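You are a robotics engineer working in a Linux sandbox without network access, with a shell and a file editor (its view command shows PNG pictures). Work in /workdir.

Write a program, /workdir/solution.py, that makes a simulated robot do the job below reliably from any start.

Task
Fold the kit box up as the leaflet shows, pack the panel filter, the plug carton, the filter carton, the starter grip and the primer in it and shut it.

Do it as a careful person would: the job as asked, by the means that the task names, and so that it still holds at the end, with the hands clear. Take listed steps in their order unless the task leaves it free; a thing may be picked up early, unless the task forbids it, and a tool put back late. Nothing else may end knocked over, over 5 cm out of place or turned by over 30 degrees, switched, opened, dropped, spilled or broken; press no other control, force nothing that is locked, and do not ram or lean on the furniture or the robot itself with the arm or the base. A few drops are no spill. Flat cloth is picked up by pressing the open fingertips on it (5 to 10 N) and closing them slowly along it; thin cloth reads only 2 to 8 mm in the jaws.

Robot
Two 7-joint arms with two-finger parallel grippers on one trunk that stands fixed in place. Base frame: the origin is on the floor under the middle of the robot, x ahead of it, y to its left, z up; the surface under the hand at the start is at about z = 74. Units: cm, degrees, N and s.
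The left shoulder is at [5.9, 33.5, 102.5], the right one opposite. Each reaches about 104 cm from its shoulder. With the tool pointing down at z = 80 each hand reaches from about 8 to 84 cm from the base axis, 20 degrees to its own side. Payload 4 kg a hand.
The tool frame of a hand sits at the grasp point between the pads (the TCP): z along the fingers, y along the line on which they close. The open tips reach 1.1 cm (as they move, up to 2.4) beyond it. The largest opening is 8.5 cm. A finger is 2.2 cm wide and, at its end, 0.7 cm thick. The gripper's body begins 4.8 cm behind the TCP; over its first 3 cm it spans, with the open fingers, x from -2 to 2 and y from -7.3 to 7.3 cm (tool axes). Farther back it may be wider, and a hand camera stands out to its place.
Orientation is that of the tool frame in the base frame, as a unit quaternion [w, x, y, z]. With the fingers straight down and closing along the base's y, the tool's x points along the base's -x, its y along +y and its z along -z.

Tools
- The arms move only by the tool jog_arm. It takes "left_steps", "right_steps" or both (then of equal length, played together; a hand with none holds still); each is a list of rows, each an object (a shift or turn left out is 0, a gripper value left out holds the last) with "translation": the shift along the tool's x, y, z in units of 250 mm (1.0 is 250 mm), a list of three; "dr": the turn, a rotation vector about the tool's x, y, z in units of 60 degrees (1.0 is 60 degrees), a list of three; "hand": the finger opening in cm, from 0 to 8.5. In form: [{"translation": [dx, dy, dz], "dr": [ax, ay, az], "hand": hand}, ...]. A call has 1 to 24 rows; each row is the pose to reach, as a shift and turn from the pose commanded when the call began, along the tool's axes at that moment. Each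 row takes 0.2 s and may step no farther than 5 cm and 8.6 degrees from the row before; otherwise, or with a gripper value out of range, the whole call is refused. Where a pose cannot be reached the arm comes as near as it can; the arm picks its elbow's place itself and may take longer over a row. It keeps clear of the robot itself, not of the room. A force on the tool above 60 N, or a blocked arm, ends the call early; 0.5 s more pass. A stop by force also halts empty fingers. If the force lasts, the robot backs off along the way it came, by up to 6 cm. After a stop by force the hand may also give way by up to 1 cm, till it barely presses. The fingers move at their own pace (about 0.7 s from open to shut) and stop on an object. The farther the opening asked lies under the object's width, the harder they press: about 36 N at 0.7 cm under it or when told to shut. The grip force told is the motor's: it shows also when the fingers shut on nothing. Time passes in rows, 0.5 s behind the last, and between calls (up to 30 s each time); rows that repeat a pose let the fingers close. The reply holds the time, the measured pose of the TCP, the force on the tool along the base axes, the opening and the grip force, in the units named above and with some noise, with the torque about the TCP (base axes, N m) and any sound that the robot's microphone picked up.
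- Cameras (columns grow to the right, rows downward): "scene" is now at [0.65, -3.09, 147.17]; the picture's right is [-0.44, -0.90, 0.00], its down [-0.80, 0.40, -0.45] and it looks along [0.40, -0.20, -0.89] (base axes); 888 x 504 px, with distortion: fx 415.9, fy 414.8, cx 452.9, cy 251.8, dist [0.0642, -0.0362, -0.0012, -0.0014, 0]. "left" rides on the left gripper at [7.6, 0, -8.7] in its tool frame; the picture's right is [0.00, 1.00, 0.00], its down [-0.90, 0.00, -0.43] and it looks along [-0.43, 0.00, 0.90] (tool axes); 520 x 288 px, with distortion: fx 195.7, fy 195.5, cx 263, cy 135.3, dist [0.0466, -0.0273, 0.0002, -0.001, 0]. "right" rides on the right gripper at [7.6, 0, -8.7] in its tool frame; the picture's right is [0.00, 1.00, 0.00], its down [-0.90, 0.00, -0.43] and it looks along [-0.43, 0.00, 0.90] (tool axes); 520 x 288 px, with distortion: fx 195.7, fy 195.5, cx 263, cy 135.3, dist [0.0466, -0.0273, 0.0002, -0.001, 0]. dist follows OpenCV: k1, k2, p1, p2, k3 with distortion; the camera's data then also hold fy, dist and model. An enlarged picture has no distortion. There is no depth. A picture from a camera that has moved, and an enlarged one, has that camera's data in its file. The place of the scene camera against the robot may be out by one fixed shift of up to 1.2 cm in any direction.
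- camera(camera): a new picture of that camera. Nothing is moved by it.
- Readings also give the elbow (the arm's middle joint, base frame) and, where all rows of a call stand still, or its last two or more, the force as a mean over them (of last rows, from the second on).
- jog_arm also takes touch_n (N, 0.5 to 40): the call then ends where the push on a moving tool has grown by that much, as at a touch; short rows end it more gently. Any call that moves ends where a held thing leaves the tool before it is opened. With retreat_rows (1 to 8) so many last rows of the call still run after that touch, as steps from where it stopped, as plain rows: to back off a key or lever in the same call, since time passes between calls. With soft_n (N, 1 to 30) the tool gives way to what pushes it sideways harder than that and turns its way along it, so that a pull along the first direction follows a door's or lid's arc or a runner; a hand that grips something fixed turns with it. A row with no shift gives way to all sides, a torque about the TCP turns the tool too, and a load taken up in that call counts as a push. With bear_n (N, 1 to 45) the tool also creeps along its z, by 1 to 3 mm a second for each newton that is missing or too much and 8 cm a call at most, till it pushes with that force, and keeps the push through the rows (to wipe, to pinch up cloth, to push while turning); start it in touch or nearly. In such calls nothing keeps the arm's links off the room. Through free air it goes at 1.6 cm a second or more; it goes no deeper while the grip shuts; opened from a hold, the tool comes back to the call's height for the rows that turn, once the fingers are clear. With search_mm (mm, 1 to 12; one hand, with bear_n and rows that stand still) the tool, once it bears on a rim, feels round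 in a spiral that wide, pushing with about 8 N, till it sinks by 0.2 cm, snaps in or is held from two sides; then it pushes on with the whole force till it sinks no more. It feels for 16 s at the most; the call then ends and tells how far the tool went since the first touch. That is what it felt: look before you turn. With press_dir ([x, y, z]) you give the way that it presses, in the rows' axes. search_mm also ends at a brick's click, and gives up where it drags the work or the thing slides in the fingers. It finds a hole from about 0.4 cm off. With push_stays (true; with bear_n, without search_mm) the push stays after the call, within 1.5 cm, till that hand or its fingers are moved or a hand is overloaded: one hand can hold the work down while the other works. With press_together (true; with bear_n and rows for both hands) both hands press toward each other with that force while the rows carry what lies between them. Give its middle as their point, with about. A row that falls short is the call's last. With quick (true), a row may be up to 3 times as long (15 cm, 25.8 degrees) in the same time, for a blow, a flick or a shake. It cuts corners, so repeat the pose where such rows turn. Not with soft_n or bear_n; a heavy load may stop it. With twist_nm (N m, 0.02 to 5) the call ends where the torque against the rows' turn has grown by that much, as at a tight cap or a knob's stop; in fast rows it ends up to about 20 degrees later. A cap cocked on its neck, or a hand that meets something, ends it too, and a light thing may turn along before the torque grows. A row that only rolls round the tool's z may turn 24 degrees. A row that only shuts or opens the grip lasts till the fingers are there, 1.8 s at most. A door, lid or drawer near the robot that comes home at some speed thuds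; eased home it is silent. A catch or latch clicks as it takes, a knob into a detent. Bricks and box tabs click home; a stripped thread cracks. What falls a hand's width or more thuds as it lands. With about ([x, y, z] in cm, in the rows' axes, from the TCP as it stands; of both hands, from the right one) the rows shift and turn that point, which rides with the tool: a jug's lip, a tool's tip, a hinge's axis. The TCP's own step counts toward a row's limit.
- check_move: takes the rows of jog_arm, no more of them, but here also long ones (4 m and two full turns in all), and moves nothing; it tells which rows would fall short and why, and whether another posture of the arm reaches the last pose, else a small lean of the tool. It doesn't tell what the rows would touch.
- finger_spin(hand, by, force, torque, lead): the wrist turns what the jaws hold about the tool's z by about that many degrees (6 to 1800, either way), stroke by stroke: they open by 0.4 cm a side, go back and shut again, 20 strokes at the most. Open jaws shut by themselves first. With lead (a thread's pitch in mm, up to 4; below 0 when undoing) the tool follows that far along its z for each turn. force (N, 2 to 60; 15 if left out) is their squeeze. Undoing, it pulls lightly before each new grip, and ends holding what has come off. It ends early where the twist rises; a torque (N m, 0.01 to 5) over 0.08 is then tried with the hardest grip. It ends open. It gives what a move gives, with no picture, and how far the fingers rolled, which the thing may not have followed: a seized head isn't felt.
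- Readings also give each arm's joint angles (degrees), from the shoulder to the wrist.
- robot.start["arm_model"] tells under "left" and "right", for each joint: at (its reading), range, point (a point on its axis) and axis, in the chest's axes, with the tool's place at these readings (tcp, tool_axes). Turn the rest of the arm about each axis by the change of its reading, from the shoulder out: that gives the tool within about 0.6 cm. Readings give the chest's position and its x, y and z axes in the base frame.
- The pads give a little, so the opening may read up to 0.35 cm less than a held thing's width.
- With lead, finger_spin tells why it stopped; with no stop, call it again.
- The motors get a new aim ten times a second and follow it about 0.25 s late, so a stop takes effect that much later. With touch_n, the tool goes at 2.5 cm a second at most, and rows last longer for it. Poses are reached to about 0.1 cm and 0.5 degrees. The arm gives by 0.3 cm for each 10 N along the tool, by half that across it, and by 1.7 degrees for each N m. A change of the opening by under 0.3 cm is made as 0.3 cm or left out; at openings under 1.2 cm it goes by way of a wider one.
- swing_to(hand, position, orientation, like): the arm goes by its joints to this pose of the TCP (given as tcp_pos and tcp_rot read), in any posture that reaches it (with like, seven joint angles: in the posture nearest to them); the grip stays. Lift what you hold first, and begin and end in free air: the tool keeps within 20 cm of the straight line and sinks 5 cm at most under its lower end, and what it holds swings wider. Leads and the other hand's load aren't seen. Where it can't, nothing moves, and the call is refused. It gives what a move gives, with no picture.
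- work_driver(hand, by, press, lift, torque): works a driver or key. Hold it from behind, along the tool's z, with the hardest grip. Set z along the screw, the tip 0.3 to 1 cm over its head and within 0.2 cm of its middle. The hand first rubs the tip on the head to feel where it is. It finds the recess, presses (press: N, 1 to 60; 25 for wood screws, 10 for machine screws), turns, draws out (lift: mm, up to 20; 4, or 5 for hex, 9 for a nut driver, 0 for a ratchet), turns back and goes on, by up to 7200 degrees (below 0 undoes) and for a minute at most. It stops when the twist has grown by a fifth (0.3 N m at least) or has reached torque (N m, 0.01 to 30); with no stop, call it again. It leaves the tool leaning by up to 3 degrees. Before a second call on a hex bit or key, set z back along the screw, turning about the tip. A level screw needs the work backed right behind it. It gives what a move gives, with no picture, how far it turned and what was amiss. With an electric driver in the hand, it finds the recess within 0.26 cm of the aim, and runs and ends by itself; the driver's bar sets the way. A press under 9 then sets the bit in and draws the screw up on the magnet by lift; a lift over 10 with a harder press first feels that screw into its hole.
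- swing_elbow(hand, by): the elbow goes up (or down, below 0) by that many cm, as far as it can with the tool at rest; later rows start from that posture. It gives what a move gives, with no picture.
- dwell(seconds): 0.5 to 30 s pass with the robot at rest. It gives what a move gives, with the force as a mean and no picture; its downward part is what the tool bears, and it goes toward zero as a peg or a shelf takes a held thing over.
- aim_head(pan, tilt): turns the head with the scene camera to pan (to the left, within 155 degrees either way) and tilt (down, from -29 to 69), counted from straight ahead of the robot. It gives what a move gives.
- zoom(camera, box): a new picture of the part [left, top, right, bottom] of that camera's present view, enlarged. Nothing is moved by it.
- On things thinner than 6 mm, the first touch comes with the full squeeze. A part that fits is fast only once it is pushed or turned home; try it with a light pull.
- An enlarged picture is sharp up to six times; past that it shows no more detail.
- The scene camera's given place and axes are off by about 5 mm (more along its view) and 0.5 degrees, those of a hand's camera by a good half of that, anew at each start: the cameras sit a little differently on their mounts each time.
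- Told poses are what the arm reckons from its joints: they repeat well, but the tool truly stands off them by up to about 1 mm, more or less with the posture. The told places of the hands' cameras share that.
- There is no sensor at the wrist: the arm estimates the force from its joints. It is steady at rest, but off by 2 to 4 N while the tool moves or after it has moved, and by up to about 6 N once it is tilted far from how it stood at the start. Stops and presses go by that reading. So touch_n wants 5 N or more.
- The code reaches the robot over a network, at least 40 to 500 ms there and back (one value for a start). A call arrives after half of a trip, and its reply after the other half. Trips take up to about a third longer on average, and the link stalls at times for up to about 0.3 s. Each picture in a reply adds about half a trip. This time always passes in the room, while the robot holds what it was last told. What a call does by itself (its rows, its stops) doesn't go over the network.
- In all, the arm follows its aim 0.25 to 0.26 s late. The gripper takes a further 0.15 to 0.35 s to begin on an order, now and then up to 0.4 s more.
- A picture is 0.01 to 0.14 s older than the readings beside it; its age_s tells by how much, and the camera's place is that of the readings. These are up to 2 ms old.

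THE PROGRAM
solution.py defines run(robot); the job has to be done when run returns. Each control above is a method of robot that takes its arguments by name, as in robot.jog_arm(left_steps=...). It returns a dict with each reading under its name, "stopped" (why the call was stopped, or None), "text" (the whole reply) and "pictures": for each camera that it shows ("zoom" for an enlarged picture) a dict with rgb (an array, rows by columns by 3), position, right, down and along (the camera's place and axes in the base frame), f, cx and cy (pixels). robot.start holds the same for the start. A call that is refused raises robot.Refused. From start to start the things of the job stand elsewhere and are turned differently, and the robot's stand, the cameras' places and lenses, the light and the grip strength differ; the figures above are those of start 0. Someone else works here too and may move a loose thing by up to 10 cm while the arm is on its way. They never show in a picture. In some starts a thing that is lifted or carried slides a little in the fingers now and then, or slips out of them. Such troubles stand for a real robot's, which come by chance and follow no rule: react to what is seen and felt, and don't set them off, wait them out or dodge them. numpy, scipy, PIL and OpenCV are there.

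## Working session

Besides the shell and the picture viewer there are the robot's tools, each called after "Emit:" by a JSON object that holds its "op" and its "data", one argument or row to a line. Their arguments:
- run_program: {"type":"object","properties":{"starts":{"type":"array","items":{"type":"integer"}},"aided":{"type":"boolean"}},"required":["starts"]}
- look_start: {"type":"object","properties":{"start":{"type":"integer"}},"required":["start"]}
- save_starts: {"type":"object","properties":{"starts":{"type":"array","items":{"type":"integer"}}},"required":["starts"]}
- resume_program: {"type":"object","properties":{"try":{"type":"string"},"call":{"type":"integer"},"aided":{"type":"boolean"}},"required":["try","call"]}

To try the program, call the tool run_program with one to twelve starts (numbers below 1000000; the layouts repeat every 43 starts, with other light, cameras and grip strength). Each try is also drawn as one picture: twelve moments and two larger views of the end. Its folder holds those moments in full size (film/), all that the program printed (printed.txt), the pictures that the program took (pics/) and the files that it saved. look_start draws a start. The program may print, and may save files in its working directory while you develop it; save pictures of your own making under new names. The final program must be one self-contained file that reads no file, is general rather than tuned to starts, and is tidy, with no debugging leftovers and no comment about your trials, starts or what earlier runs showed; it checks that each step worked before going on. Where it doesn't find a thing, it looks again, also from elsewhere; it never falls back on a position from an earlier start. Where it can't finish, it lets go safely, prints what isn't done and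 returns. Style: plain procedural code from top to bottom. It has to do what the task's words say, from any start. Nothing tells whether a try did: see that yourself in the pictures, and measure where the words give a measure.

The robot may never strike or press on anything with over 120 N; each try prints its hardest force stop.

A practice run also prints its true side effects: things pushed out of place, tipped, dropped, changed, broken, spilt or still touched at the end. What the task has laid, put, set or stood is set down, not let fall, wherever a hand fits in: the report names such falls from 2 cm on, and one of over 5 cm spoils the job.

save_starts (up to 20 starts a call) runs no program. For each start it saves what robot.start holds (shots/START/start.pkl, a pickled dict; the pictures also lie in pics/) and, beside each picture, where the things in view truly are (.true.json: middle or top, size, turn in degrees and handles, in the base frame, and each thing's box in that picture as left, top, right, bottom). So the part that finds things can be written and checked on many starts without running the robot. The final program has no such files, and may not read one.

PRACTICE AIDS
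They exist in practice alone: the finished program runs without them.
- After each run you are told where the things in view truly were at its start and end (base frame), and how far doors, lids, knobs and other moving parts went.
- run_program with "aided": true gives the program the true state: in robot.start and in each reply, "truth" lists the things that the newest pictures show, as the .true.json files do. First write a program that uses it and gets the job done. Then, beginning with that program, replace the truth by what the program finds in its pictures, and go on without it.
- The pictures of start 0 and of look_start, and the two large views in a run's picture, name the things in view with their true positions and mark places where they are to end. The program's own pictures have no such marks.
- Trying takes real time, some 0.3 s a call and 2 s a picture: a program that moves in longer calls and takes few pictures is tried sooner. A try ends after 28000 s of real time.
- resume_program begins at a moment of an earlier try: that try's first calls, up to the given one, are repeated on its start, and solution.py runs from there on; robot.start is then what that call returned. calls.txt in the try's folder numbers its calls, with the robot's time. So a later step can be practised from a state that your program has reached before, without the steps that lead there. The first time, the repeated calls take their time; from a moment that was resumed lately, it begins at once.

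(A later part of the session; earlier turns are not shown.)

```bash
cd /workdir && wc -l dev/f*.py && cat dev/f1_head.py
```

```text
  191 dev/f1_head.py
  265 dev/f2_vis.py
  149 dev/f3_parts.py
  206 dev/f4_move.py
  231 dev/f5_pack.py
  551 dev/f6_job.py
 1593 total
"""Fold the kit box, pack the five parts in it and shut it.

Lengths are in cm, angles in degrees and forces in N. The box frame has its origin on the table
under the middle of the box's floor, X to the right, Y towards the lid and Z up.
"""
import re
from functools import partial

import cv2
import numpy as np
from scipy.ndimage import binary_fill_holes, map_coordinates, maximum_filter1d
from scipy.optimize import least_squares
from scipy.spatial import cKDTree
from scipy.spatial.distance import cdist
from scipy.spatial.transform import Rotation

TABLE = 74.0
CARD = 0.3
SIDE = {'left': -1, 'right': 1}
OTHER = {'left': 'right', 'right': 'left'}
USUAL_JOINTS = [-65, 25, -40, 100, 15, 60, 65]


def mirrored(half):
    return half + [(-x, y) for x, y in half[::-1]]


# Panel: (parent, a point on its crease, the crease's direction, its outline in the flat blank).
PANELS = {
    'floor': (None, (0, 0), (1, 0), mirrored([(9.65, -7.17), (9.65, 7.15)])),
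    'front wall': ('floor', (0, -7.17), (-1, 0), mirrored([(9.75, -7.17), (9.75, -12.09)])),
    'wall top': ('front wall', (0, -12.09), (-1, 0), mirrored([(9.35, -12.09), (9.35, -12.73)])),
    'inner wall': ('wall top', (0, -12.73), (-1, 0), mirrored(
        [(3.5, -17.45), (3.7, -17.8), (6.8, -17.8), (7.0, -17.45), (9.05, -17.45), (9.35, -12.73)])),
    'back wall': ('floor', (0, 7.15), (1, 0), mirrored([(9.62, 7.15), (9.62, 12.05)])),
    'lid': ('back wall', (0, 12.05), (1, 0), mirrored([(9.18, 12.05), (9.18, 25.31)])),
    'flap': ('lid', (0, 25.31), (1, 0), mirrored([(8.65, 25.31), (7.55, 29.45)])),
}
RIGHT_PANELS = {
    'side': ('floor', (9.65, 0), (0, -1), [(9.65, -6.82), (14.55, -6.82), (14.55, 6.82), (9.65, 6.82)]),
    'front ear': ('side', (0, -6.82), (-1, 0),
                  [(9.95, -6.82), (14.35, -6.82), (14.35, -10.75), (13.35, -12.75), (9.95, -12.75)]),
    'back ear': ('side', (0, 6.82), (1, 0),
                 [(9.95, 6.82), (14.35, 6.82), (14.35, 10.45), (13.35, 12.45), (9.95, 12.45)]),
    'wing': ('lid', (9.18, 0), (0, -1), [(9.18, 12.65), (10.2, 12.8), (11.3, 13.7), (12.4, 15.2),
                                         (13.3, 17.1), (13.3, 23.1), (9.18, 24.7)]),
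}
PANELS.update({
    f'{hand} {name}': (f'{hand} side' if parent == 'side' else parent, (s * px, py), (ax, s * ay),
                       [(s * x, y) for x, y in outline])
    for hand, s in SIDE.items()
    for name, (parent, (px, py), (ax, ay), outline) in RIGHT_PANELS.items()})

# Part: its length, width and height as it lies.
PARTS = {'plug carton': (8.0, 2.2, 2.2), 'starter grip': (6.8, 3.2, 1.8), 'panel filter': (7.0, 4.8, 2.0),
         'filter carton': (6.2, 3.0, 2.2), 'primer': (2.8, 2.8, 2.2)}

# Part: where it goes in the box (X, Y, direction of its length), in the order of packing.
SLOTS = {'plug carton': (-3.9, 3.6, 0), 'starter grip': (4.4, 3.15, 0), 'panel filter': (-4.6, -1.6, 90),
         'filter carton': (5.3, -2.0, 90), 'primer': (0.8, -1.7, 0)}

# What each stage of the work needs round the box; all but 'front' also count mirrored.
#   spots:  rectangles (X, X, Y, Y) on the table that the fingers need free
#   wrists: the places that the wrists of the leading and of the helping hand must reach
#   balls:  room (X, Y, Z, radius) that the hands take up, to be kept off the leaflet
#   front:  (Y, least distance from the table's edge, least distance ahead of the robot)
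STAGES = {
    'first side': {'spots': [(14, 16.3, -1.2, 1.2)],
                   'wrists': ([(12, 0, 34.5)], [(20, 0, 29)]),
                   'balls': [(0, 0, 10, 10)],
                   'front': (-17.8, 0, 0)},
    'walls': {'spots': [(14, 16.5, -1.2, 1.2), (0, 1.2, -19.4, -17)],
              'wrists': ([(9, 13, 34.5), (0, -26.2, 32)], [(9, 13, 34.5)]),
              'balls': [(17, 9, 14, 12), (24, 0, 30, 13)],
              'front': (-17.8, 0, 34)},
    'lid': {'spots': [(13, 15.3, 18.8, 21.2), (0, 2.7, 29, 31.4), (0, 12, -10, 7)],
            'wrists': ([(14.5, 20, 38), (1.5, 30.5, 38)], [(14.5, 20, 38)]),
            'balls': [(13, 22, 12, 12), (20, 20, 30, 8), (24, -6, 26, 12)],
            'front': (-7.3, -2, 33)},
    'shutting': {'spots': [(0, 12, -10, 7), (0, 11, 7, 25)],
                 'wrists': ([(14, 26.5, 47)], [(28.6, -17, 28)]),
                 'balls': [(8, 26, 28, 12), (24, -8, 24, 13)],
                 'front': (-7.3, 4, 36)},
}

# What is known so far: the robot's last readings, the commanded poses, the cameras' mount errors,
# the table's colour in each camera, the box's pose and folds, and the places of the other things.
known = {}


# ---------------------------------------------------------------- geometry

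def unit(v):
    v = np.asarray(v, float)
    return v / np.linalg.norm(v, axis=-1, keepdims=True)


def between(start, goal, t):
    return np.asarray(start) + t * (np.asarray(goal) - start)


def cos(a):
    return np.cos(np.radians(a))


def sin(a):
    return np.sin(np.radians(a))


def rot(axis, angle):
    return Rotation.from_rotvec(unit(axis) * angle, degrees=True).as_matrix()


def frame(position, axes=np.eye(3)):
    pose = np.eye(4)
    pose[:3, :3], pose[:3, 3] = axes, position
    return pose


def raised(pose, by):
    return frame(pose[:3, 3] + [0, 0, by], pose[:3, :3])


def carry(pose, points):
    return np.asarray(points, float) @ pose[:3, :3].T + pose[:3, 3]


def on_table(place):
    """The frame of a place (x, y, yaw) on the table."""
    return frame([place[0], place[1], TABLE], rot([0, 0, 1], place[2]))


def crease(name, angle):
    _, point, direction, _ = PANELS[name]
    point, turn = np.array([*point, CARD / 2]), rot([*direction, 0], angle)
    return frame(point - turn @ point, turn)


def panel_frames(place, folds):
    """Where each panel of the flat blank goes; with 'tipped' the tray is raised instead of the lid."""
    frames = {None: on_table(place)}
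    if folds.get('tipped'):
        frames[None] = frames[None] @ crease('back wall', -folds['back wall'])
    for name, (parent, *_) in PANELS.items():
        frames[name] = frames[parent] @ crease(name, folds[name]) if folds.get(name) else frames[parent]
    return frames


def around(outline, step):
    """Points along a closed outline, and the outline's direction at each."""
    corners = np.array(outline, float)
    points, directions = [], []
    for a, b in zip(corners, np.roll(corners, -1, 0)):
        count = max(1, round(np.linalg.norm(b - a) / step))
        points += [a + (b - a) * (i + 0.5) / count for i in range(count)]
        directions += [unit(b - a)] * count
    return np.array(points), np.array(directions)


def at_height(points, z):
    return np.column_stack([points, np.full(len(points), z)])


RIMS = {name: around(panel[3], 0.6) for name, panel in PANELS.items()}


def balls_along(a, b, radius):
    centres = np.linspace(a, b, 2 + int(2 * np.linalg.norm(np.subtract(a, b)) / radius))
    return at_height(centres, radius)


def reach(width):
    """How far the fingertips stand beyond the TCP at this opening."""
    return np.sqrt(5.715 ** 2 - (width / 2 - 0.5) ** 2) - 3.315


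def finger_balls(width):
    """Balls (x, y, z, radius; tool frame) that stand for the fingers and their links."""
    h, end = width / 2, reach(width)
    chains = [((h + 0.65, end - 0.6), (h + 0.65, end - 4.2), 0.5, 0.65),
              ((h + 0.8, end - 4.5), (h + 2.5, end - 5.2), 1.1, 0.7), ((h + 2.3, end - 5.3), (4.9, -6.8), 0.5, 1.2)]
    return np.vstack([balls_along((p * x, q * a[0], a[1]), (p * x, q * b[0], b[1]), radius)
                      for a, b, x, radius in chains for p in (-1, 1) for q in (-1, 1)])


HAND_BALLS = np.vstack([balls_along((0, -2, -7), (0, 2, -7), 2.3), balls_along((0, 0, -11.5), (0, 0, -31), 4.6),
                        balls_along((7.8, 0, -10.2), (5, 0, -13), 2.5), balls_along((5, -2.5, -16), (5, 2.5, -16), 2.7)])


def shoulder(hand):
    return np.array([5.9, -33.5 * SIDE[hand], 102.5])
```

```bash
cd /workdir && cat dev/f6_job.py
```

```text
# ---------------------------------------------------------------- making room for the work

def find_blank():
    """Turn the head until the scene camera shows the flat blank. Gives the picture."""
    for pan in (0, 25, -25):
        note(known['robot'].aim_head(pan=pan, tilt=55))
        picture = look('scene')
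        known['pan'], known['box'] = pan, search_box(picture, {}, np.arange(-180, 180, 4))
        if fit_box(picture, known['box'], {})[1] > 0.4:
            return picture
    raise RuntimeError('the blank is not found')


def survey():
    """Find the blank, the parts, the leaflet and the table's edge, and true the cameras up on the blank."""
    move_both({hand: [(frame([40, -38 * SIDE[hand], TABLE + 30], known['aims'][hand][:3, :3]), 8.5)] for hand in SIDE})
    for hand in SIDE:
        unwind(hand)
    overview = find_blank()
    known['scene size'] = overview['light'].shape[::-1]
    known['leaflet'] = find_leaflet(overview)
    pictures = [look_closer(box_points(4))]
    x, y = np.clip(known['box'][:2], [44, -3], [53, 12])
    for side in (20, 190):
        views = {hand: [frame([x - nearer, y - 15 * SIDE[hand], TABLE + 23], headed(hand, side)) for nearer in (0, 3, 6)]
                 for hand in SIDE}
        move_both({hand: flight(hand, off_leaflet(views[hand]), 23) for hand in SIDE}, step=4.5, hold=2)
        pictures += [look(hand) for hand in SIDE]
    calibrate(pictures, known['box'])
    overview = prepared(overview, 'scene')
    known['leaflet'], known['edge'] = find_leaflet(overview), find_table_edge(overview)
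    look_for_parts(PARTS)


def choose_place(stage, bother):
    """The best place for the box in a stage of the work, if it is worth the bother, and the parts in the way to it."""
    here = known['box']
    grid = np.zeros((400, 400), np.uint8)
    frames = panel_frames(here, known['folds'])
    shapes = [carry(np.linalg.inv(on_table(here)) @ frames[name], at_height(panel[3], 0))[:, :2] for name, panel in PANELS.items()]
    shapes += [np.array([(s * x0, y0), (s * x1, y0), (s * x1, y1), (s * x0, y1)]) for x0, x1, y0, y1 in stage['spots'] for s in (-1, 1)]
    for shape in shapes:
        cv2.fillPoly(grid, [np.round(shape * 4 + 200).astype(np.int32)], 1)
    room = cv2.distanceTransform(1 - grid, cv2.DIST_L2, 5) / 4
    loose = [name for name in known['parts'] if name not in known['packed']]
    points = [part_points(name)[::3] for name in loose]
    owners = np.repeat(loose, [len(p) for p in points])
    points = np.vstack(points + [np.zeros((0, 3))])
    leaflet = cKDTree(known['leaflet'])
    balls = np.array([(s * x, y, z, r) for x, y, z, r in stage['balls'] for s in (-1, 1)])

    def in_the_way(place):
        near = np.zeros(len(points), bool)
        for t in (0.25, 0.5, 0.75, 1):
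            cells = np.clip(np.round(carry(np.linalg.inv(on_table(between(here, place, t))), points)[:, :2] * 4 + 200), 0, 399)
            near |= room[cells[:, 1].astype(int), cells[:, 0].astype(int)] < (0.6 if t == 1 else 0.3)
        return sorted(set(owners[near]))

    def drawbacks(place):
        pose = on_table(place)
        strained = min(max(wrist_strain(hand, carry(pose, [SIDE[hand] * x, y, z]))
                           for hand, wrists in zip(hands, stage['wrists']) for x, y, z in wrists)
                       for hands in OTHER.items())
        y, from_edge, from_robot = stage['front']
        too_near = max(known['edge'] + from_edge - carry(pose, [(-9.7, y, 0), (9.7, y, 0)])[:, 0].min(),
                       from_robot - carry(pose, [0, y, 0])[0])
        on_leaflet = (balls[:, 3] - leaflet.query(carry(pose, balls[:, :3]))[0]).max()
        return (5 * strained + 5 * max(0, too_near) + 3 * max(0, on_leaflet)
                + 0.6 * max(0, abs(place[2] + 90) - 10) + 0.5 * max(0, abs(place[1] - 5) - 9)
                + 0.1 * np.linalg.norm((place - here) * [1, 1, 0.3]) + bother * (place is not here))

    places = [here] + [np.array([x, y, yaw]) for x in np.arange(40, 57.0) for y in range(-8, 19, 2) for yaw in range(-105, -74, 5)]
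    ranked = sorted(((drawbacks(place), place) for place in places), key=lambda pair: pair[0])[:400]
    place = min(ranked, key=lambda pair: pair[0] + 4 * len(in_the_way(pair[1])))[1]
    taken = np.argwhere(grid[::4, ::4])[:, ::-1] - 50.0
    return place, in_the_way(place), np.vstack([carry(on_table(between(here, place, t)), at_height(taken, 0))[:, :2] for t in (0, 0.5, 1)])


def far_hand():
    """The hand on the side that is away from the leaflet."""
    return 'left' if known['leaflet'][:, 1].mean() <= 0 else 'right'


def slide_box(goal):
    """Pinch a standing wall and slide the box along the table by it."""
    hand = far_hand()
    if known['folds'].get('front wall') == 90:
        free = pinched = (0, -6.85)
        axes, shut = lean(camera=(SIDE[hand], 0, 0)), 0.7
    else:
        free, pinched = (10.1 * SIDE[hand], 0), (9.55 * SIDE[hand], 0)
        axes, shut = lean(), 0

    def at(z):
        return tip([*free, z], axes, 3.5)

    travel(hand, at(9.6), 3.5)
    locate_box()
    move(hand, [at(9.6), at(6.2)])
    lower(hand, at(2.8))
    grip(hand, shut, hold=2)
    start, known['box'] = known['box'], goal
    move(hand, [tip([*pinched, 2.8], axes, 3.5, between(start, goal, t)) for t in (0.25, 0.5, 0.75, 1)],
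         step=1, turn=3, hold=1)
    grip(hand, 3.5)
    move(hand, [at(7)])
    park(hand)
    locate_box()


def make_room(stage):
    """Bring the box to where the arms can do this stage, after setting aside the parts that are in the way."""
    bother = 1000 if stage == 'first side' else 1.5
    for _ in range(9):
        look_for_parts([name for name in PARTS if name not in known['packed']])
        locate_box()
        place, in_the_way, taken = choose_place(STAGES[stage], bother)
        if in_the_way:
            set_aside(in_the_way[0], taken)
        elif place is known['box']:
            return
        else:
            slide_box(place)
            bother *= 1.7
    raise RuntimeError('the box does not get to a place with room to work')


# ---------------------------------------------------------------- folding

def hold(hand, y, against=(0, 0)):
    """Pin the card to the table with closed fingers, leaning aside and braced against a push from one side."""
    s = SIDE[hand]
    point = np.array([2.5 * s, y, 0.88])
    leans = [rot([0, 0, 1], -s * swing) @ lean(-32 * s, 0, (s, 0, 0)) for swing in (0, 15, 30, 45)]
    axes = on_table(known['box'])[:3, :3].T @ off_leaflet([tip(point + [0, 0, 5], axes) for axes in leans])[:3, :3]
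    travel(hand, tip(point + [0, 0, 9], axes), 0)
    locate_box()
    move(hand, [tip(point + [0, 0, z], axes) for z in (9, 0.6)], hold=2)
    idle, push = force(hand), np.zeros(3)
    for share in (0.5, 1, 1):
        point += (push - share * np.array([-4 * against[0], -4 * against[1], 24])) / 14
        move(hand, [tip(point, axes)], step=0.6, hold=2)
        push = force(hand) - idle
    known['holding'][hand] = y
    if push[2] < 15:
        raise RuntimeError('the %s hand does not bear on the card' % hand)


def bend(hand, name, along, length, top, push):
    """Fold a panel up to the angle top with the back of a finger, from where it stands, and let it spring back."""
    _, point, direction, _ = PANELS[name]
    outward = np.array([-direction[1], direction[0], 0.0])
    origin = np.array([*point, 0.0]) + along * np.abs([*direction, 0])
    axes = lean(camera=(0, 1, 0) if outward[0] else (SIDE[hand], 0, 0))
    now = known['folds'].get(name, 0)

    def at(out, up):
        return tip(origin + outward * (out + 0.65) + [0, 0, up], axes)

    out, up = length * cos(now) + (0.55 if now < 8 else 1.0), max(0.8 * length * sin(now), 0) - 0.15
    travel(hand, at(out, 7), 0)
    move(hand, [at(out, up + 3.2)])
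    lower(hand, at(out, up + 1.1))
    move(hand, [at(out, up + 1.1)], hold=1)
    origin -= np.clip(fingertip(hand) - (origin + outward * (out + 0.65) + [0, 0, up + 1.1]), -0.3, 0.3)
    move(hand, [at(out, up)], step=0.6, hold=2)
    idle = force(hand) @ outward
    rising = [at(length * cos(a) - (push if a <= 40 else 1.0), length * sin(a) - np.interp(a, [40, 80], [0.15, 0.4]))
              for a in [*range(0, min(top, 61), 10), *([70, top] if top < 95 else [])] if a >= now - 5]
    if now < 8:
        move(hand, rising[:5], step=0.4, hold=2)
        if force(hand) @ outward - idle < 2:
            move(hand, [at(length + 1, 4), at(length + 1, 7)])
            return
        rising = rising[5:]
    radius = 0.78 * length
    over = [at(radius * cos(a) + 0.15 * sin(a), 0.15 + radius * sin(a) - 0.15 * cos(a))
            for a in ([*range(90, top, 15), top] if top >= 95 else [])]
    move(hand, rising + [at(0.1 * length, 0.8 * length)] * bool(over) + over, step=0.5, hold=2)
    away = 1.5 if over else 2.8
    move(hand, over[::-1] + [at(1.5, 0.85 * length), at(away, 0.85 * length), at(away, 7)], step=1.2)
    known['folds'][name] = 0.6 * (min(top, 160) - 13)


def fold_up(hand, name, along, length, top, least):
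    """Fold a panel over until it stays at the least angle by itself."""
    locate_box()
    for attempt in range(4):
        if known['folds'].get(name, 0) < least:
            bend(hand, name, along, length, top, 1.0 + 0.15 * attempt + 0.2 * (length < 4.5))
            if name.endswith('side') and known['folds'].get(name, 0) > 60:
                known['folds'].update({f'{hand} {end} ear': -28 for end in ('front', 'back')})
            from_above = look(hand)
            park(hand)
            fold_angle([locate_box(), from_above], name, 0, 110)
    if known['folds'][name] < least:
        raise RuntimeError('the %s does not stay up' % name)


def fold_sides():
    """Fold the sides up. The first one serves as a handle to bring the box to a good place for the rest."""
    for hand, stage in ((far_hand(), 'first side'), (OTHER[far_hand()], 'walls')):
        if known['folds'].get(hand + ' side', 0) < 72:
            make_room(stage)
            hold(OTHER[hand], 0, against=(SIDE[hand], 0))
            fold_up(hand, hand + ' side', 0, 4.9, 168, 72)
            park(OTHER[hand])


def sweep_ear(hand, end):
    """Push an ear round the side's end, then open the fingers astride the side and sweep the ear flat against it.

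    The fingertips lead and stay low: a push higher up would draw the side inward and jam the ear on the floor.
    """
    s, e = SIDE[hand], 1 if end == 'back' else -1

    def at(out, beyond, tilt, z=0.9):
        return tip([s * (9.65 + out), e * (6.82 + beyond), z], lean(-s * tilt))

    def astride(beyond, z=0.8):
        return tip([s * 9.35, e * (6.82 + beyond), z], lean(0, -8 * e), 3), 3

    def behind_ear(angle):
        gap = 1.25 * abs(cos(angle)) + 1.1 * abs(sin(angle)) + 0.15
        return at(0.2 - 3.9 * sin(angle) + gap * cos(angle), 3.9 * cos(angle) + gap * sin(angle),
                  np.interp(angle, [30, 90], [22, 0]))

    travel(hand, at(3.6, 0.3, 22, 8), 0)
    move(hand, [at(3.6, 0.3, 22)])
    move(hand, [behind_ear(angle) for angle in range(-30, 61, 15)], step=1)
    move(hand, [astride(3.3)], step=0.7, hold=3)
    move(hand, [astride(-3.2)], step=1, hold=1)
    move(hand, [astride(3.3), astride(3.6, 8)], step=1.5)
    known['folds'][f'{hand} {end} ear'] = 82


def fold_ears():
    make_room('walls')
    for hand in ('left', 'right'):
        hold(OTHER[hand], 0)
        for attempt in range(4):
            picture = locate_box()
            for end in ('front', 'back'):
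                fold_angle([picture], f'{hand} {end} ear', -45, 110)
            undone = [end for end in ('front', 'back') if known['folds'][f'{hand} {end} ear'] < 68]
            if not undone:
                break
            if attempt == 3:
                raise RuntimeError('the %s ears do not stay in' % hand)
            for end in undone:
                sweep_ear(hand, end)
            park(hand)
        park(OTHER[hand])


def lift_front_wall(hand):
    """Pinch the standing inner wall and raise the front wall by it, so that a finger will get under it."""
    def at(angle, width):
        fold = np.array([-7.17 - 4.92 * cos(angle) - 0.64 * cos(angle + 3), 0.15 + 4.92 * sin(angle) + 0.64 * sin(angle + 3)])
        y, z = fold + 2.2 * np.array([sin(angle / 2), cos(angle / 2)])
        return tip([0, y, z], lean(0, -angle / 2, (SIDE[hand], 0, 0))), width

    start = at(0, 0)[0]
    travel(hand, raised(start, 6), 4.5)
    move(hand, [start])
    grip(hand, 0)
    move(hand, [at(angle, 0) for angle in range(5, 56, 10)], step=0.6, hold=1)
    move(hand, [at(angle, 0) for angle in range(45, 24, -10)], step=0.8)
    grip(hand, 4.5, hold=0)
    move(hand, [known['aims'][hand] @ frame([0, 0, -6])])
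    known['folds']['front wall'] = 25


def roll_front_wall(hand):
    """Stand the front wall up with one finger, roll the inner wall over the ears with the other, and pinch the two."""
    def at(y, z, tilt, width=8.5):
        axes = lean(0, tilt, (SIDE[hand], 0, 0))
        return tip(np.array([0, y, z]) + axes[:, 1] * np.sign(axes[1, 1]) * max(width, 1.1) / 2, axes, width), width

    travel(hand, at(-14, 7, 30)[0], 8.5, hold=2)
    move(hand, [at(-13.5, 1, 30)], hold=1)
    move(hand, [at(-11.6, 1, 30), at(-10.9, 2, 32), at(-10.1, 2.9, 34), at(-9.1, 3.8, 36), at(-7.1, 4.5, 38)], step=0.5, hold=1)
    move(hand, [at(-7.1, 4.5, 38, width) for width in np.linspace(8.5, 3.5, 13)], hold=3)
    move(hand, [at(-7.4, 3.9, 30, 3.5), at(-7.4, 3, 18, 3.5)], step=0.4, turn=4, hold=1)
    move(hand, [at(-7.4, 2.6, 4, 3.5)], step=0.4, turn=4, hold=1)
    move(hand, [at(-7.35, 2.3, 0, width) for width in (3.1, 2.7, 2.3, 1.9)], step=0.4, hold=3)
    move(hand, [at(-7.35, 1.9, 0, 1.5), at(-7.35, 1.4, 0, 0.2)], step=0.3, hold=6)


def press_tabs_home(hand):
    """Press on the inner edge of the wall that the other hand pinches, harder by steps, until both tabs have clicked."""
    s = SIDE[hand]
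    axes = lean(-32 * s, -10, (s, 0, 0))
    move(hand, [tip(point, axes) for point in ([2.5 * s, 3, 3], [3 * s, 2, 9], [6 * s, -6.5, 8.5])], hold=2)
    y = fingertip(OTHER[hand])[1] + 0.35
    move(hand, [tip([6 * s, y, 6.8], axes)], hold=2)
    idle = force(hand)
    for z in (5.6, 4.9, 4.4, 4, 3.7, 3.4, 3.2):
        move(hand, [tip([6 * s, y, z], axes)], step=0.3, hold=3)
        if known['clicks'] >= 2 or np.linalg.norm(force(hand) - idle) > 46:
            break
    move(hand, [tip([6 * s, y, 6.8], axes)], step=0.6)


def fold_front_wall():
    make_room('walls')
    hand = 'left' if carry(on_table(known['box']), [0, -26, 0])[1] > 0 else 'right'
    hold(OTHER[hand], 3, against=(0, -1))
    if fold_angle([locate_box()], 'front wall', 0, 80) < 14:
        known['folds']['front wall'] = 0
        fold_up(hand, 'inner wall', 0, 4.72, 162, 62)
        lift_front_wall(hand)
        park(hand)
        if fold_angle([locate_box()], 'front wall', 0, 80) < 14:
            raise RuntimeError('the front wall does not stay off the table')
    roll_front_wall(hand)
    press_tabs_home(OTHER[hand])
    grip(hand, 3.5)
    park(*SIDE)
    if known['clicks'] < 2:
        known['folds'].update({'front wall': 45, 'wall top': 20, 'inner wall': 75})
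        raise RuntimeError('the tabs have not clicked home')
    known['folds'].update({'front wall': 90, 'wall top': 80, 'inner wall': 100, 'left side': 89, 'right side': 89,
                           'left front ear': 90, 'right front ear': 90})


def on_tray(x, angle, out, up):
    """A point that lies out from the back wall's crease and up from the floor of the tray tipped by this angle."""
    return np.array([x, 7.15 - out * cos(angle) + up * sin(angle), 0.15 + out * sin(angle) + up * cos(angle)])


def tip_tray(hand):
    """Fold the back wall: with the lid pinned down, crank the tray up over that crease and let it spring back."""
    def at(angle, out):
        return tip(on_tray(2 * SIDE[hand], angle, out, 1.6) - [0, 0.65, 0], lean(camera=(SIDE[hand], 0, 0)))

    now = known['folds'].get('back wall', 0)
    travel(hand, raised(at(now, 16.5), 6), 0)
    move(hand, [raised(at(now, 16.5), 2)])
    lower(hand, at(now, 16.5))
    move(hand, [at(angle, 13.85) for angle in np.linspace(now, 91, 16)], step=0.8, hold=2)
    move(hand, [at(angle, 14) for angle in range(85, 39, -9)] + [at(38, 17)], step=1.2)
    known['folds'].update({'back wall': 36, 'tipped': True})


def lower_tray(hand):
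    """Press the tipped tray down flat, which raises the lid."""
    def at(angle):
        return tip(on_tray(3 * SIDE[hand], angle, 14, 5.1), lean())

    start = known['folds']['back wall'] + 6
    travel(hand, raised(at(start), 4), 0)
    move(hand, [at(angle) for angle in np.linspace(start, 0, 9)], step=1, hold=2)
    move(hand, [raised(at(0), 5)])
    known['folds']['tipped'] = False
    park(hand)


def flap_hand():
    """The hand that reaches the far end of the lid more easily."""
    far_end = carry(on_table(known['box']), [0, 30, 0])
    return min(SIDE, key=lambda hand: np.linalg.norm(far_end - shoulder(hand)))


def fold_back_wall():
    if not known['folds'].get('tipped'):
        make_room('lid')
    holder = flap_hand()
    hold(holder, 20, against=(0, -1))
    for _ in range(3):
        tip_tray(OTHER[holder])
        park(OTHER[holder])
        if fold_angle([locate_box()], 'back wall', 0, 70) >= 28:
            return
    raise RuntimeError('the back wall does not stay folded')


def fold_wings_and_flap():
    last = flap_hand()
    for hand, name, along, top, least in ((OTHER[last], OTHER[last] + ' wing', 20, 175, 86),
                                          (last, last + ' wing', 20, 175, 86), (last, 'flap', 1.5 * SIDE[last], 86, 32)):
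        if known['folds'].get(name, 0) < least:
            if OTHER[hand] not in known['holding']:
                hold(OTHER[hand], 20, against=(SIDE[hand], 0))
            if hand in known['holding']:
                park(hand)
            fold_up(hand, name, along, 4.13, top, least)
    park(OTHER[last])


def set_tray_down():
    locate_box()
    lower_tray(OTHER[flap_hand()])
    if fold_angle([locate_box()], 'back wall', 0, 70) < 20:
        raise RuntimeError('the tray does not stay down')
    make_room('shutting')


# ---------------------------------------------------------------- shutting

def on_lid(wall, lid, out):
    """(Y, Z) on the lid's outer face, this far out from its crease, at these angles of the back wall and the lid."""
    return (np.array([7.15, 0.15]) + 4.9 * np.array([cos(wall), sin(wall)])
            + out * np.array([cos(wall + lid), sin(wall + lid)]) + 0.15 * np.array([sin(wall + lid), -cos(wall + lid)]))


def on_flap(lid, flap):
    """(Y, Z) on the flap's outer face, a little beyond its middle, with the back wall upright."""
    slope = 90 + lid + flap
    crease_line = on_lid(90, lid, 13.26) - 0.15 * np.array([sin(90 + lid), -cos(90 + lid)])
    return crease_line + 2.3 * np.array([cos(slope), sin(slope)]) + 0.15 * np.array([sin(slope), -cos(slope)])


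def measure_lid(hand):
    """Look from the side how the back wall, the lid and the flap stand. Tells whether the lid is shut."""
    s = SIDE[hand]
    travel(hand, tip([17 * s, 0, 14], lean(-20 * s, 0, (s, 0, 0)), 8.5), 8.5, hold=3)
    from_side = look(hand)
    park(hand)
    stands = [{'back wall': wall, 'lid': lid} for wall in range(20, 91, 5) for lid in range(0, 97, 6)]
    lid = fit_folds([from_side, look_closer(box_points(14))], 'lid', stands)
    wall = known['folds']['back wall']
    from_above = locate_box()
    stands = [{'back wall': min(90, wall + i), 'lid': lid + k} for i in range(-6, 13, 3) for k in range(-12, 19, 3)]
    if fit_folds([from_side], 'lid', stands) + known['folds']['back wall'] >= 174:
        return True
    fold_angle([from_side, from_above], 'flap', 0, 100)
    return False


def shut_lid():
    """One hand swings the lid over while the other steadies the tray; then they tuck the flap in and press the lid home."""
    pusher = flap_hand()
    tucker, s = OTHER[pusher], SIDE[pusher]
    park(*SIDE)
    locate_box()

    def steadying(z):
        return tip([-6.5 * s, -7, z], lean(45 * s, 24, (-s, 0, 0)))

    def pushing(point, x=0.0):
        return tip([x * s, point[0] + 1.1, point[1]], lean(-25 * s))

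    def swinging(angle):
        if angle <= 90:
            return pushing(on_lid(angle, 0, 13.26) - [0, 2])
        return pushing(on_lid(90, angle - 90, np.interp(angle, [115, 145], [11, 8.5])) + [0, 0.25])

    def tucking(lid, flap, dy=0.0, dz=0.0):
        y, z = on_flap(lid, flap)
        return tip([-4 * s, y - 1.1 + dy, z + 0.15 + dz], lean(15 * s))

    def bracing(y, z):
        return tip([0, y, z], lean(), 7), 7

    travel(tucker, steadying(10), 0)
    locate_box()
    move(tucker, [steadying(10), steadying(6.8)], hold=1)
    move(tucker, [steadying(4.9)], step=0.5, hold=2)
    first = min(known['folds']['back wall'] + known['folds'].get('lid', 0), 140) - 6
    if first < 95:
        _, back, top = carry(np.linalg.inv(on_table(known['box'])), box_points()).max(0) + 2
        travel(pusher, pushing([min(back, 20), top], 18), 0)
        move(pusher, [pushing([back, top], 6), pushing([back, on_lid(first, 0, 13.26)[1] - 1.5]), swinging(first)])
    else:
        travel(pusher, swinging(first - 5), 0)
    angles = [*np.arange(first, 90, 6), 90, *range(95, 141, 5), 146]
    move(pusher, [swinging(angle) for angle in angles if angle >= first], step=1.2, hold=2)
    known['folds'].update({'back wall': 90, 'lid': 56, 'left back ear': 90, 'right back ear': 90})
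    move(tucker, [steadying(6.5)], step=0.5)
    move(tucker, [tip([-13 * s, -9, 11], lean(30 * s, 0, (-s, 0, 0)))])
    move(pusher, [swinging(150)], step=1, hold=2)
    known['folds']['lid'] = 58
    locate_box()
    travel(tucker, tip([-14 * s, -9, 16], lean(15 * s)), height=15)
    move(tucker, [tucking(60, 46, dz=3)])
    move(tucker, [tucking(60, 46), tucking(62, 52)], step=0.6, hold=1)
    move(pusher, [raised(known['aims'][pusher], 5), bracing(9.5, 14), bracing(9.5, 2.5)])
    move(pusher, [bracing(8.4, 2.5)], step=0.5, hold=1)
    for lid, flap in ((63, 75), (64, 90), (66, 102), (66, 115), (70, 114), (74, 112), (78, 110)):
        move(tucker, [tucking(lid, flap)], step=0.4, hold=2)
    move(tucker, [tucking(78, 110, dz=-1.1)], step=0.4, hold=2)
    move(pusher, [bracing(9.5, 2.5), bracing(9.5, 9), (pushing([4.9, 11], 3), 0), pushing(on_lid(90, 78, 7.5) + [0, 2.25], 3)])
    move(pusher, [pushing(on_lid(90, 79, 7.5) + [0, 0.15], 3)], step=0.4, hold=1)
    move(tucker, [tucking(78, 110, dz=0.1), tucking(78, 110, -2.2, 0.2)], step=0.4, hold=1)
    move(pusher, [pushing(on_lid(90, 90, 7.5) - [0, 0.15], 3)], step=0.4, hold=3)
    move(pusher, [raised(known['aims'][pusher], 2.5)], step=0.4)
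    known['folds'].update({'lid': 90, 'flap': 90, 'left wing': 90, 'right wing': 90})
    park(*SIDE)
    if not measure_lid(tucker):
        raise RuntimeError('the lid does not stay shut')


# ---------------------------------------------------------------- the job

def let_go():
    """Set down what is carried, ease off whatever is pressed or pinched, and take both hands clear."""
    if known['carried']:
        hand, name, held = known['carried']
        if squeeze(hand) > 1.5:
            put(hand, name, held, free_place(name, np.append(measured(hand)[:2, 3], 0), np.zeros((0, 2))))
        known['carried'] = None
    for hand in SIDE:
        if opening(hand) > 0.15 and (opening(hand) < 3.2 or squeeze(hand) > 1.5):
            grip(hand, min(8.5, opening(hand) + 2))
    for hand in sorted(SIDE, key=lambda hand: hand in known['holding']):
        try:
            stow(hand)
        except RuntimeError:
            note(known['robot'].swing_elbow(hand=hand, by=20))
            known['aims'][hand] = measured(hand)
            move(hand, [known['aims'][hand] @ frame([0, 0, -3])])
            stow(hand)


STEPS = [('find the blank and the parts', survey), ('fold the sides up', fold_sides), ('fold the ears in', fold_ears),
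         ('roll the front wall in', fold_front_wall), ('fold the back wall', fold_back_wall),
         ('fold the wings and the flap', fold_wings_and_flap), ('set the tray down', set_tray_down),
         *((f'pack the {name}', partial(pack, name)) for name in SLOTS), ('shut the lid', shut_lid)]


def begin(robot):
    known.update(robot=robot, reading=robot.start, clicks=0, mounts={camera: np.zeros(6) for camera in ('scene', *SIDE)},
                 greys={}, views={}, folds={}, parts={}, packed=[], holding={}, carried=None,
                 leaflet=np.array([[200.0, 0, TABLE]]))
    known['aims'] = {hand: measured(hand) for hand in SIDE}


def work_through(steps):
    for number, (what, step) in enumerate(steps):
        for _ in range(5):
            try:
                step()
                break
            except (RuntimeError, known['robot'].Refused) as trouble:
                print(f'Trouble on the way to {what}: {trouble}.')
                try:
                    let_go()
                except (RuntimeError, known['robot'].Refused) as trouble:
                    print(f'Trouble letting go: {trouble}.')
        else:
            print('Not done: ' + '; '.join(what for what, _ in steps[number:]) + '.')
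            return
    print('The kit box is folded, packed and shut.')


def run(robot):
    begin(robot)
    work_through(STEPS)
```

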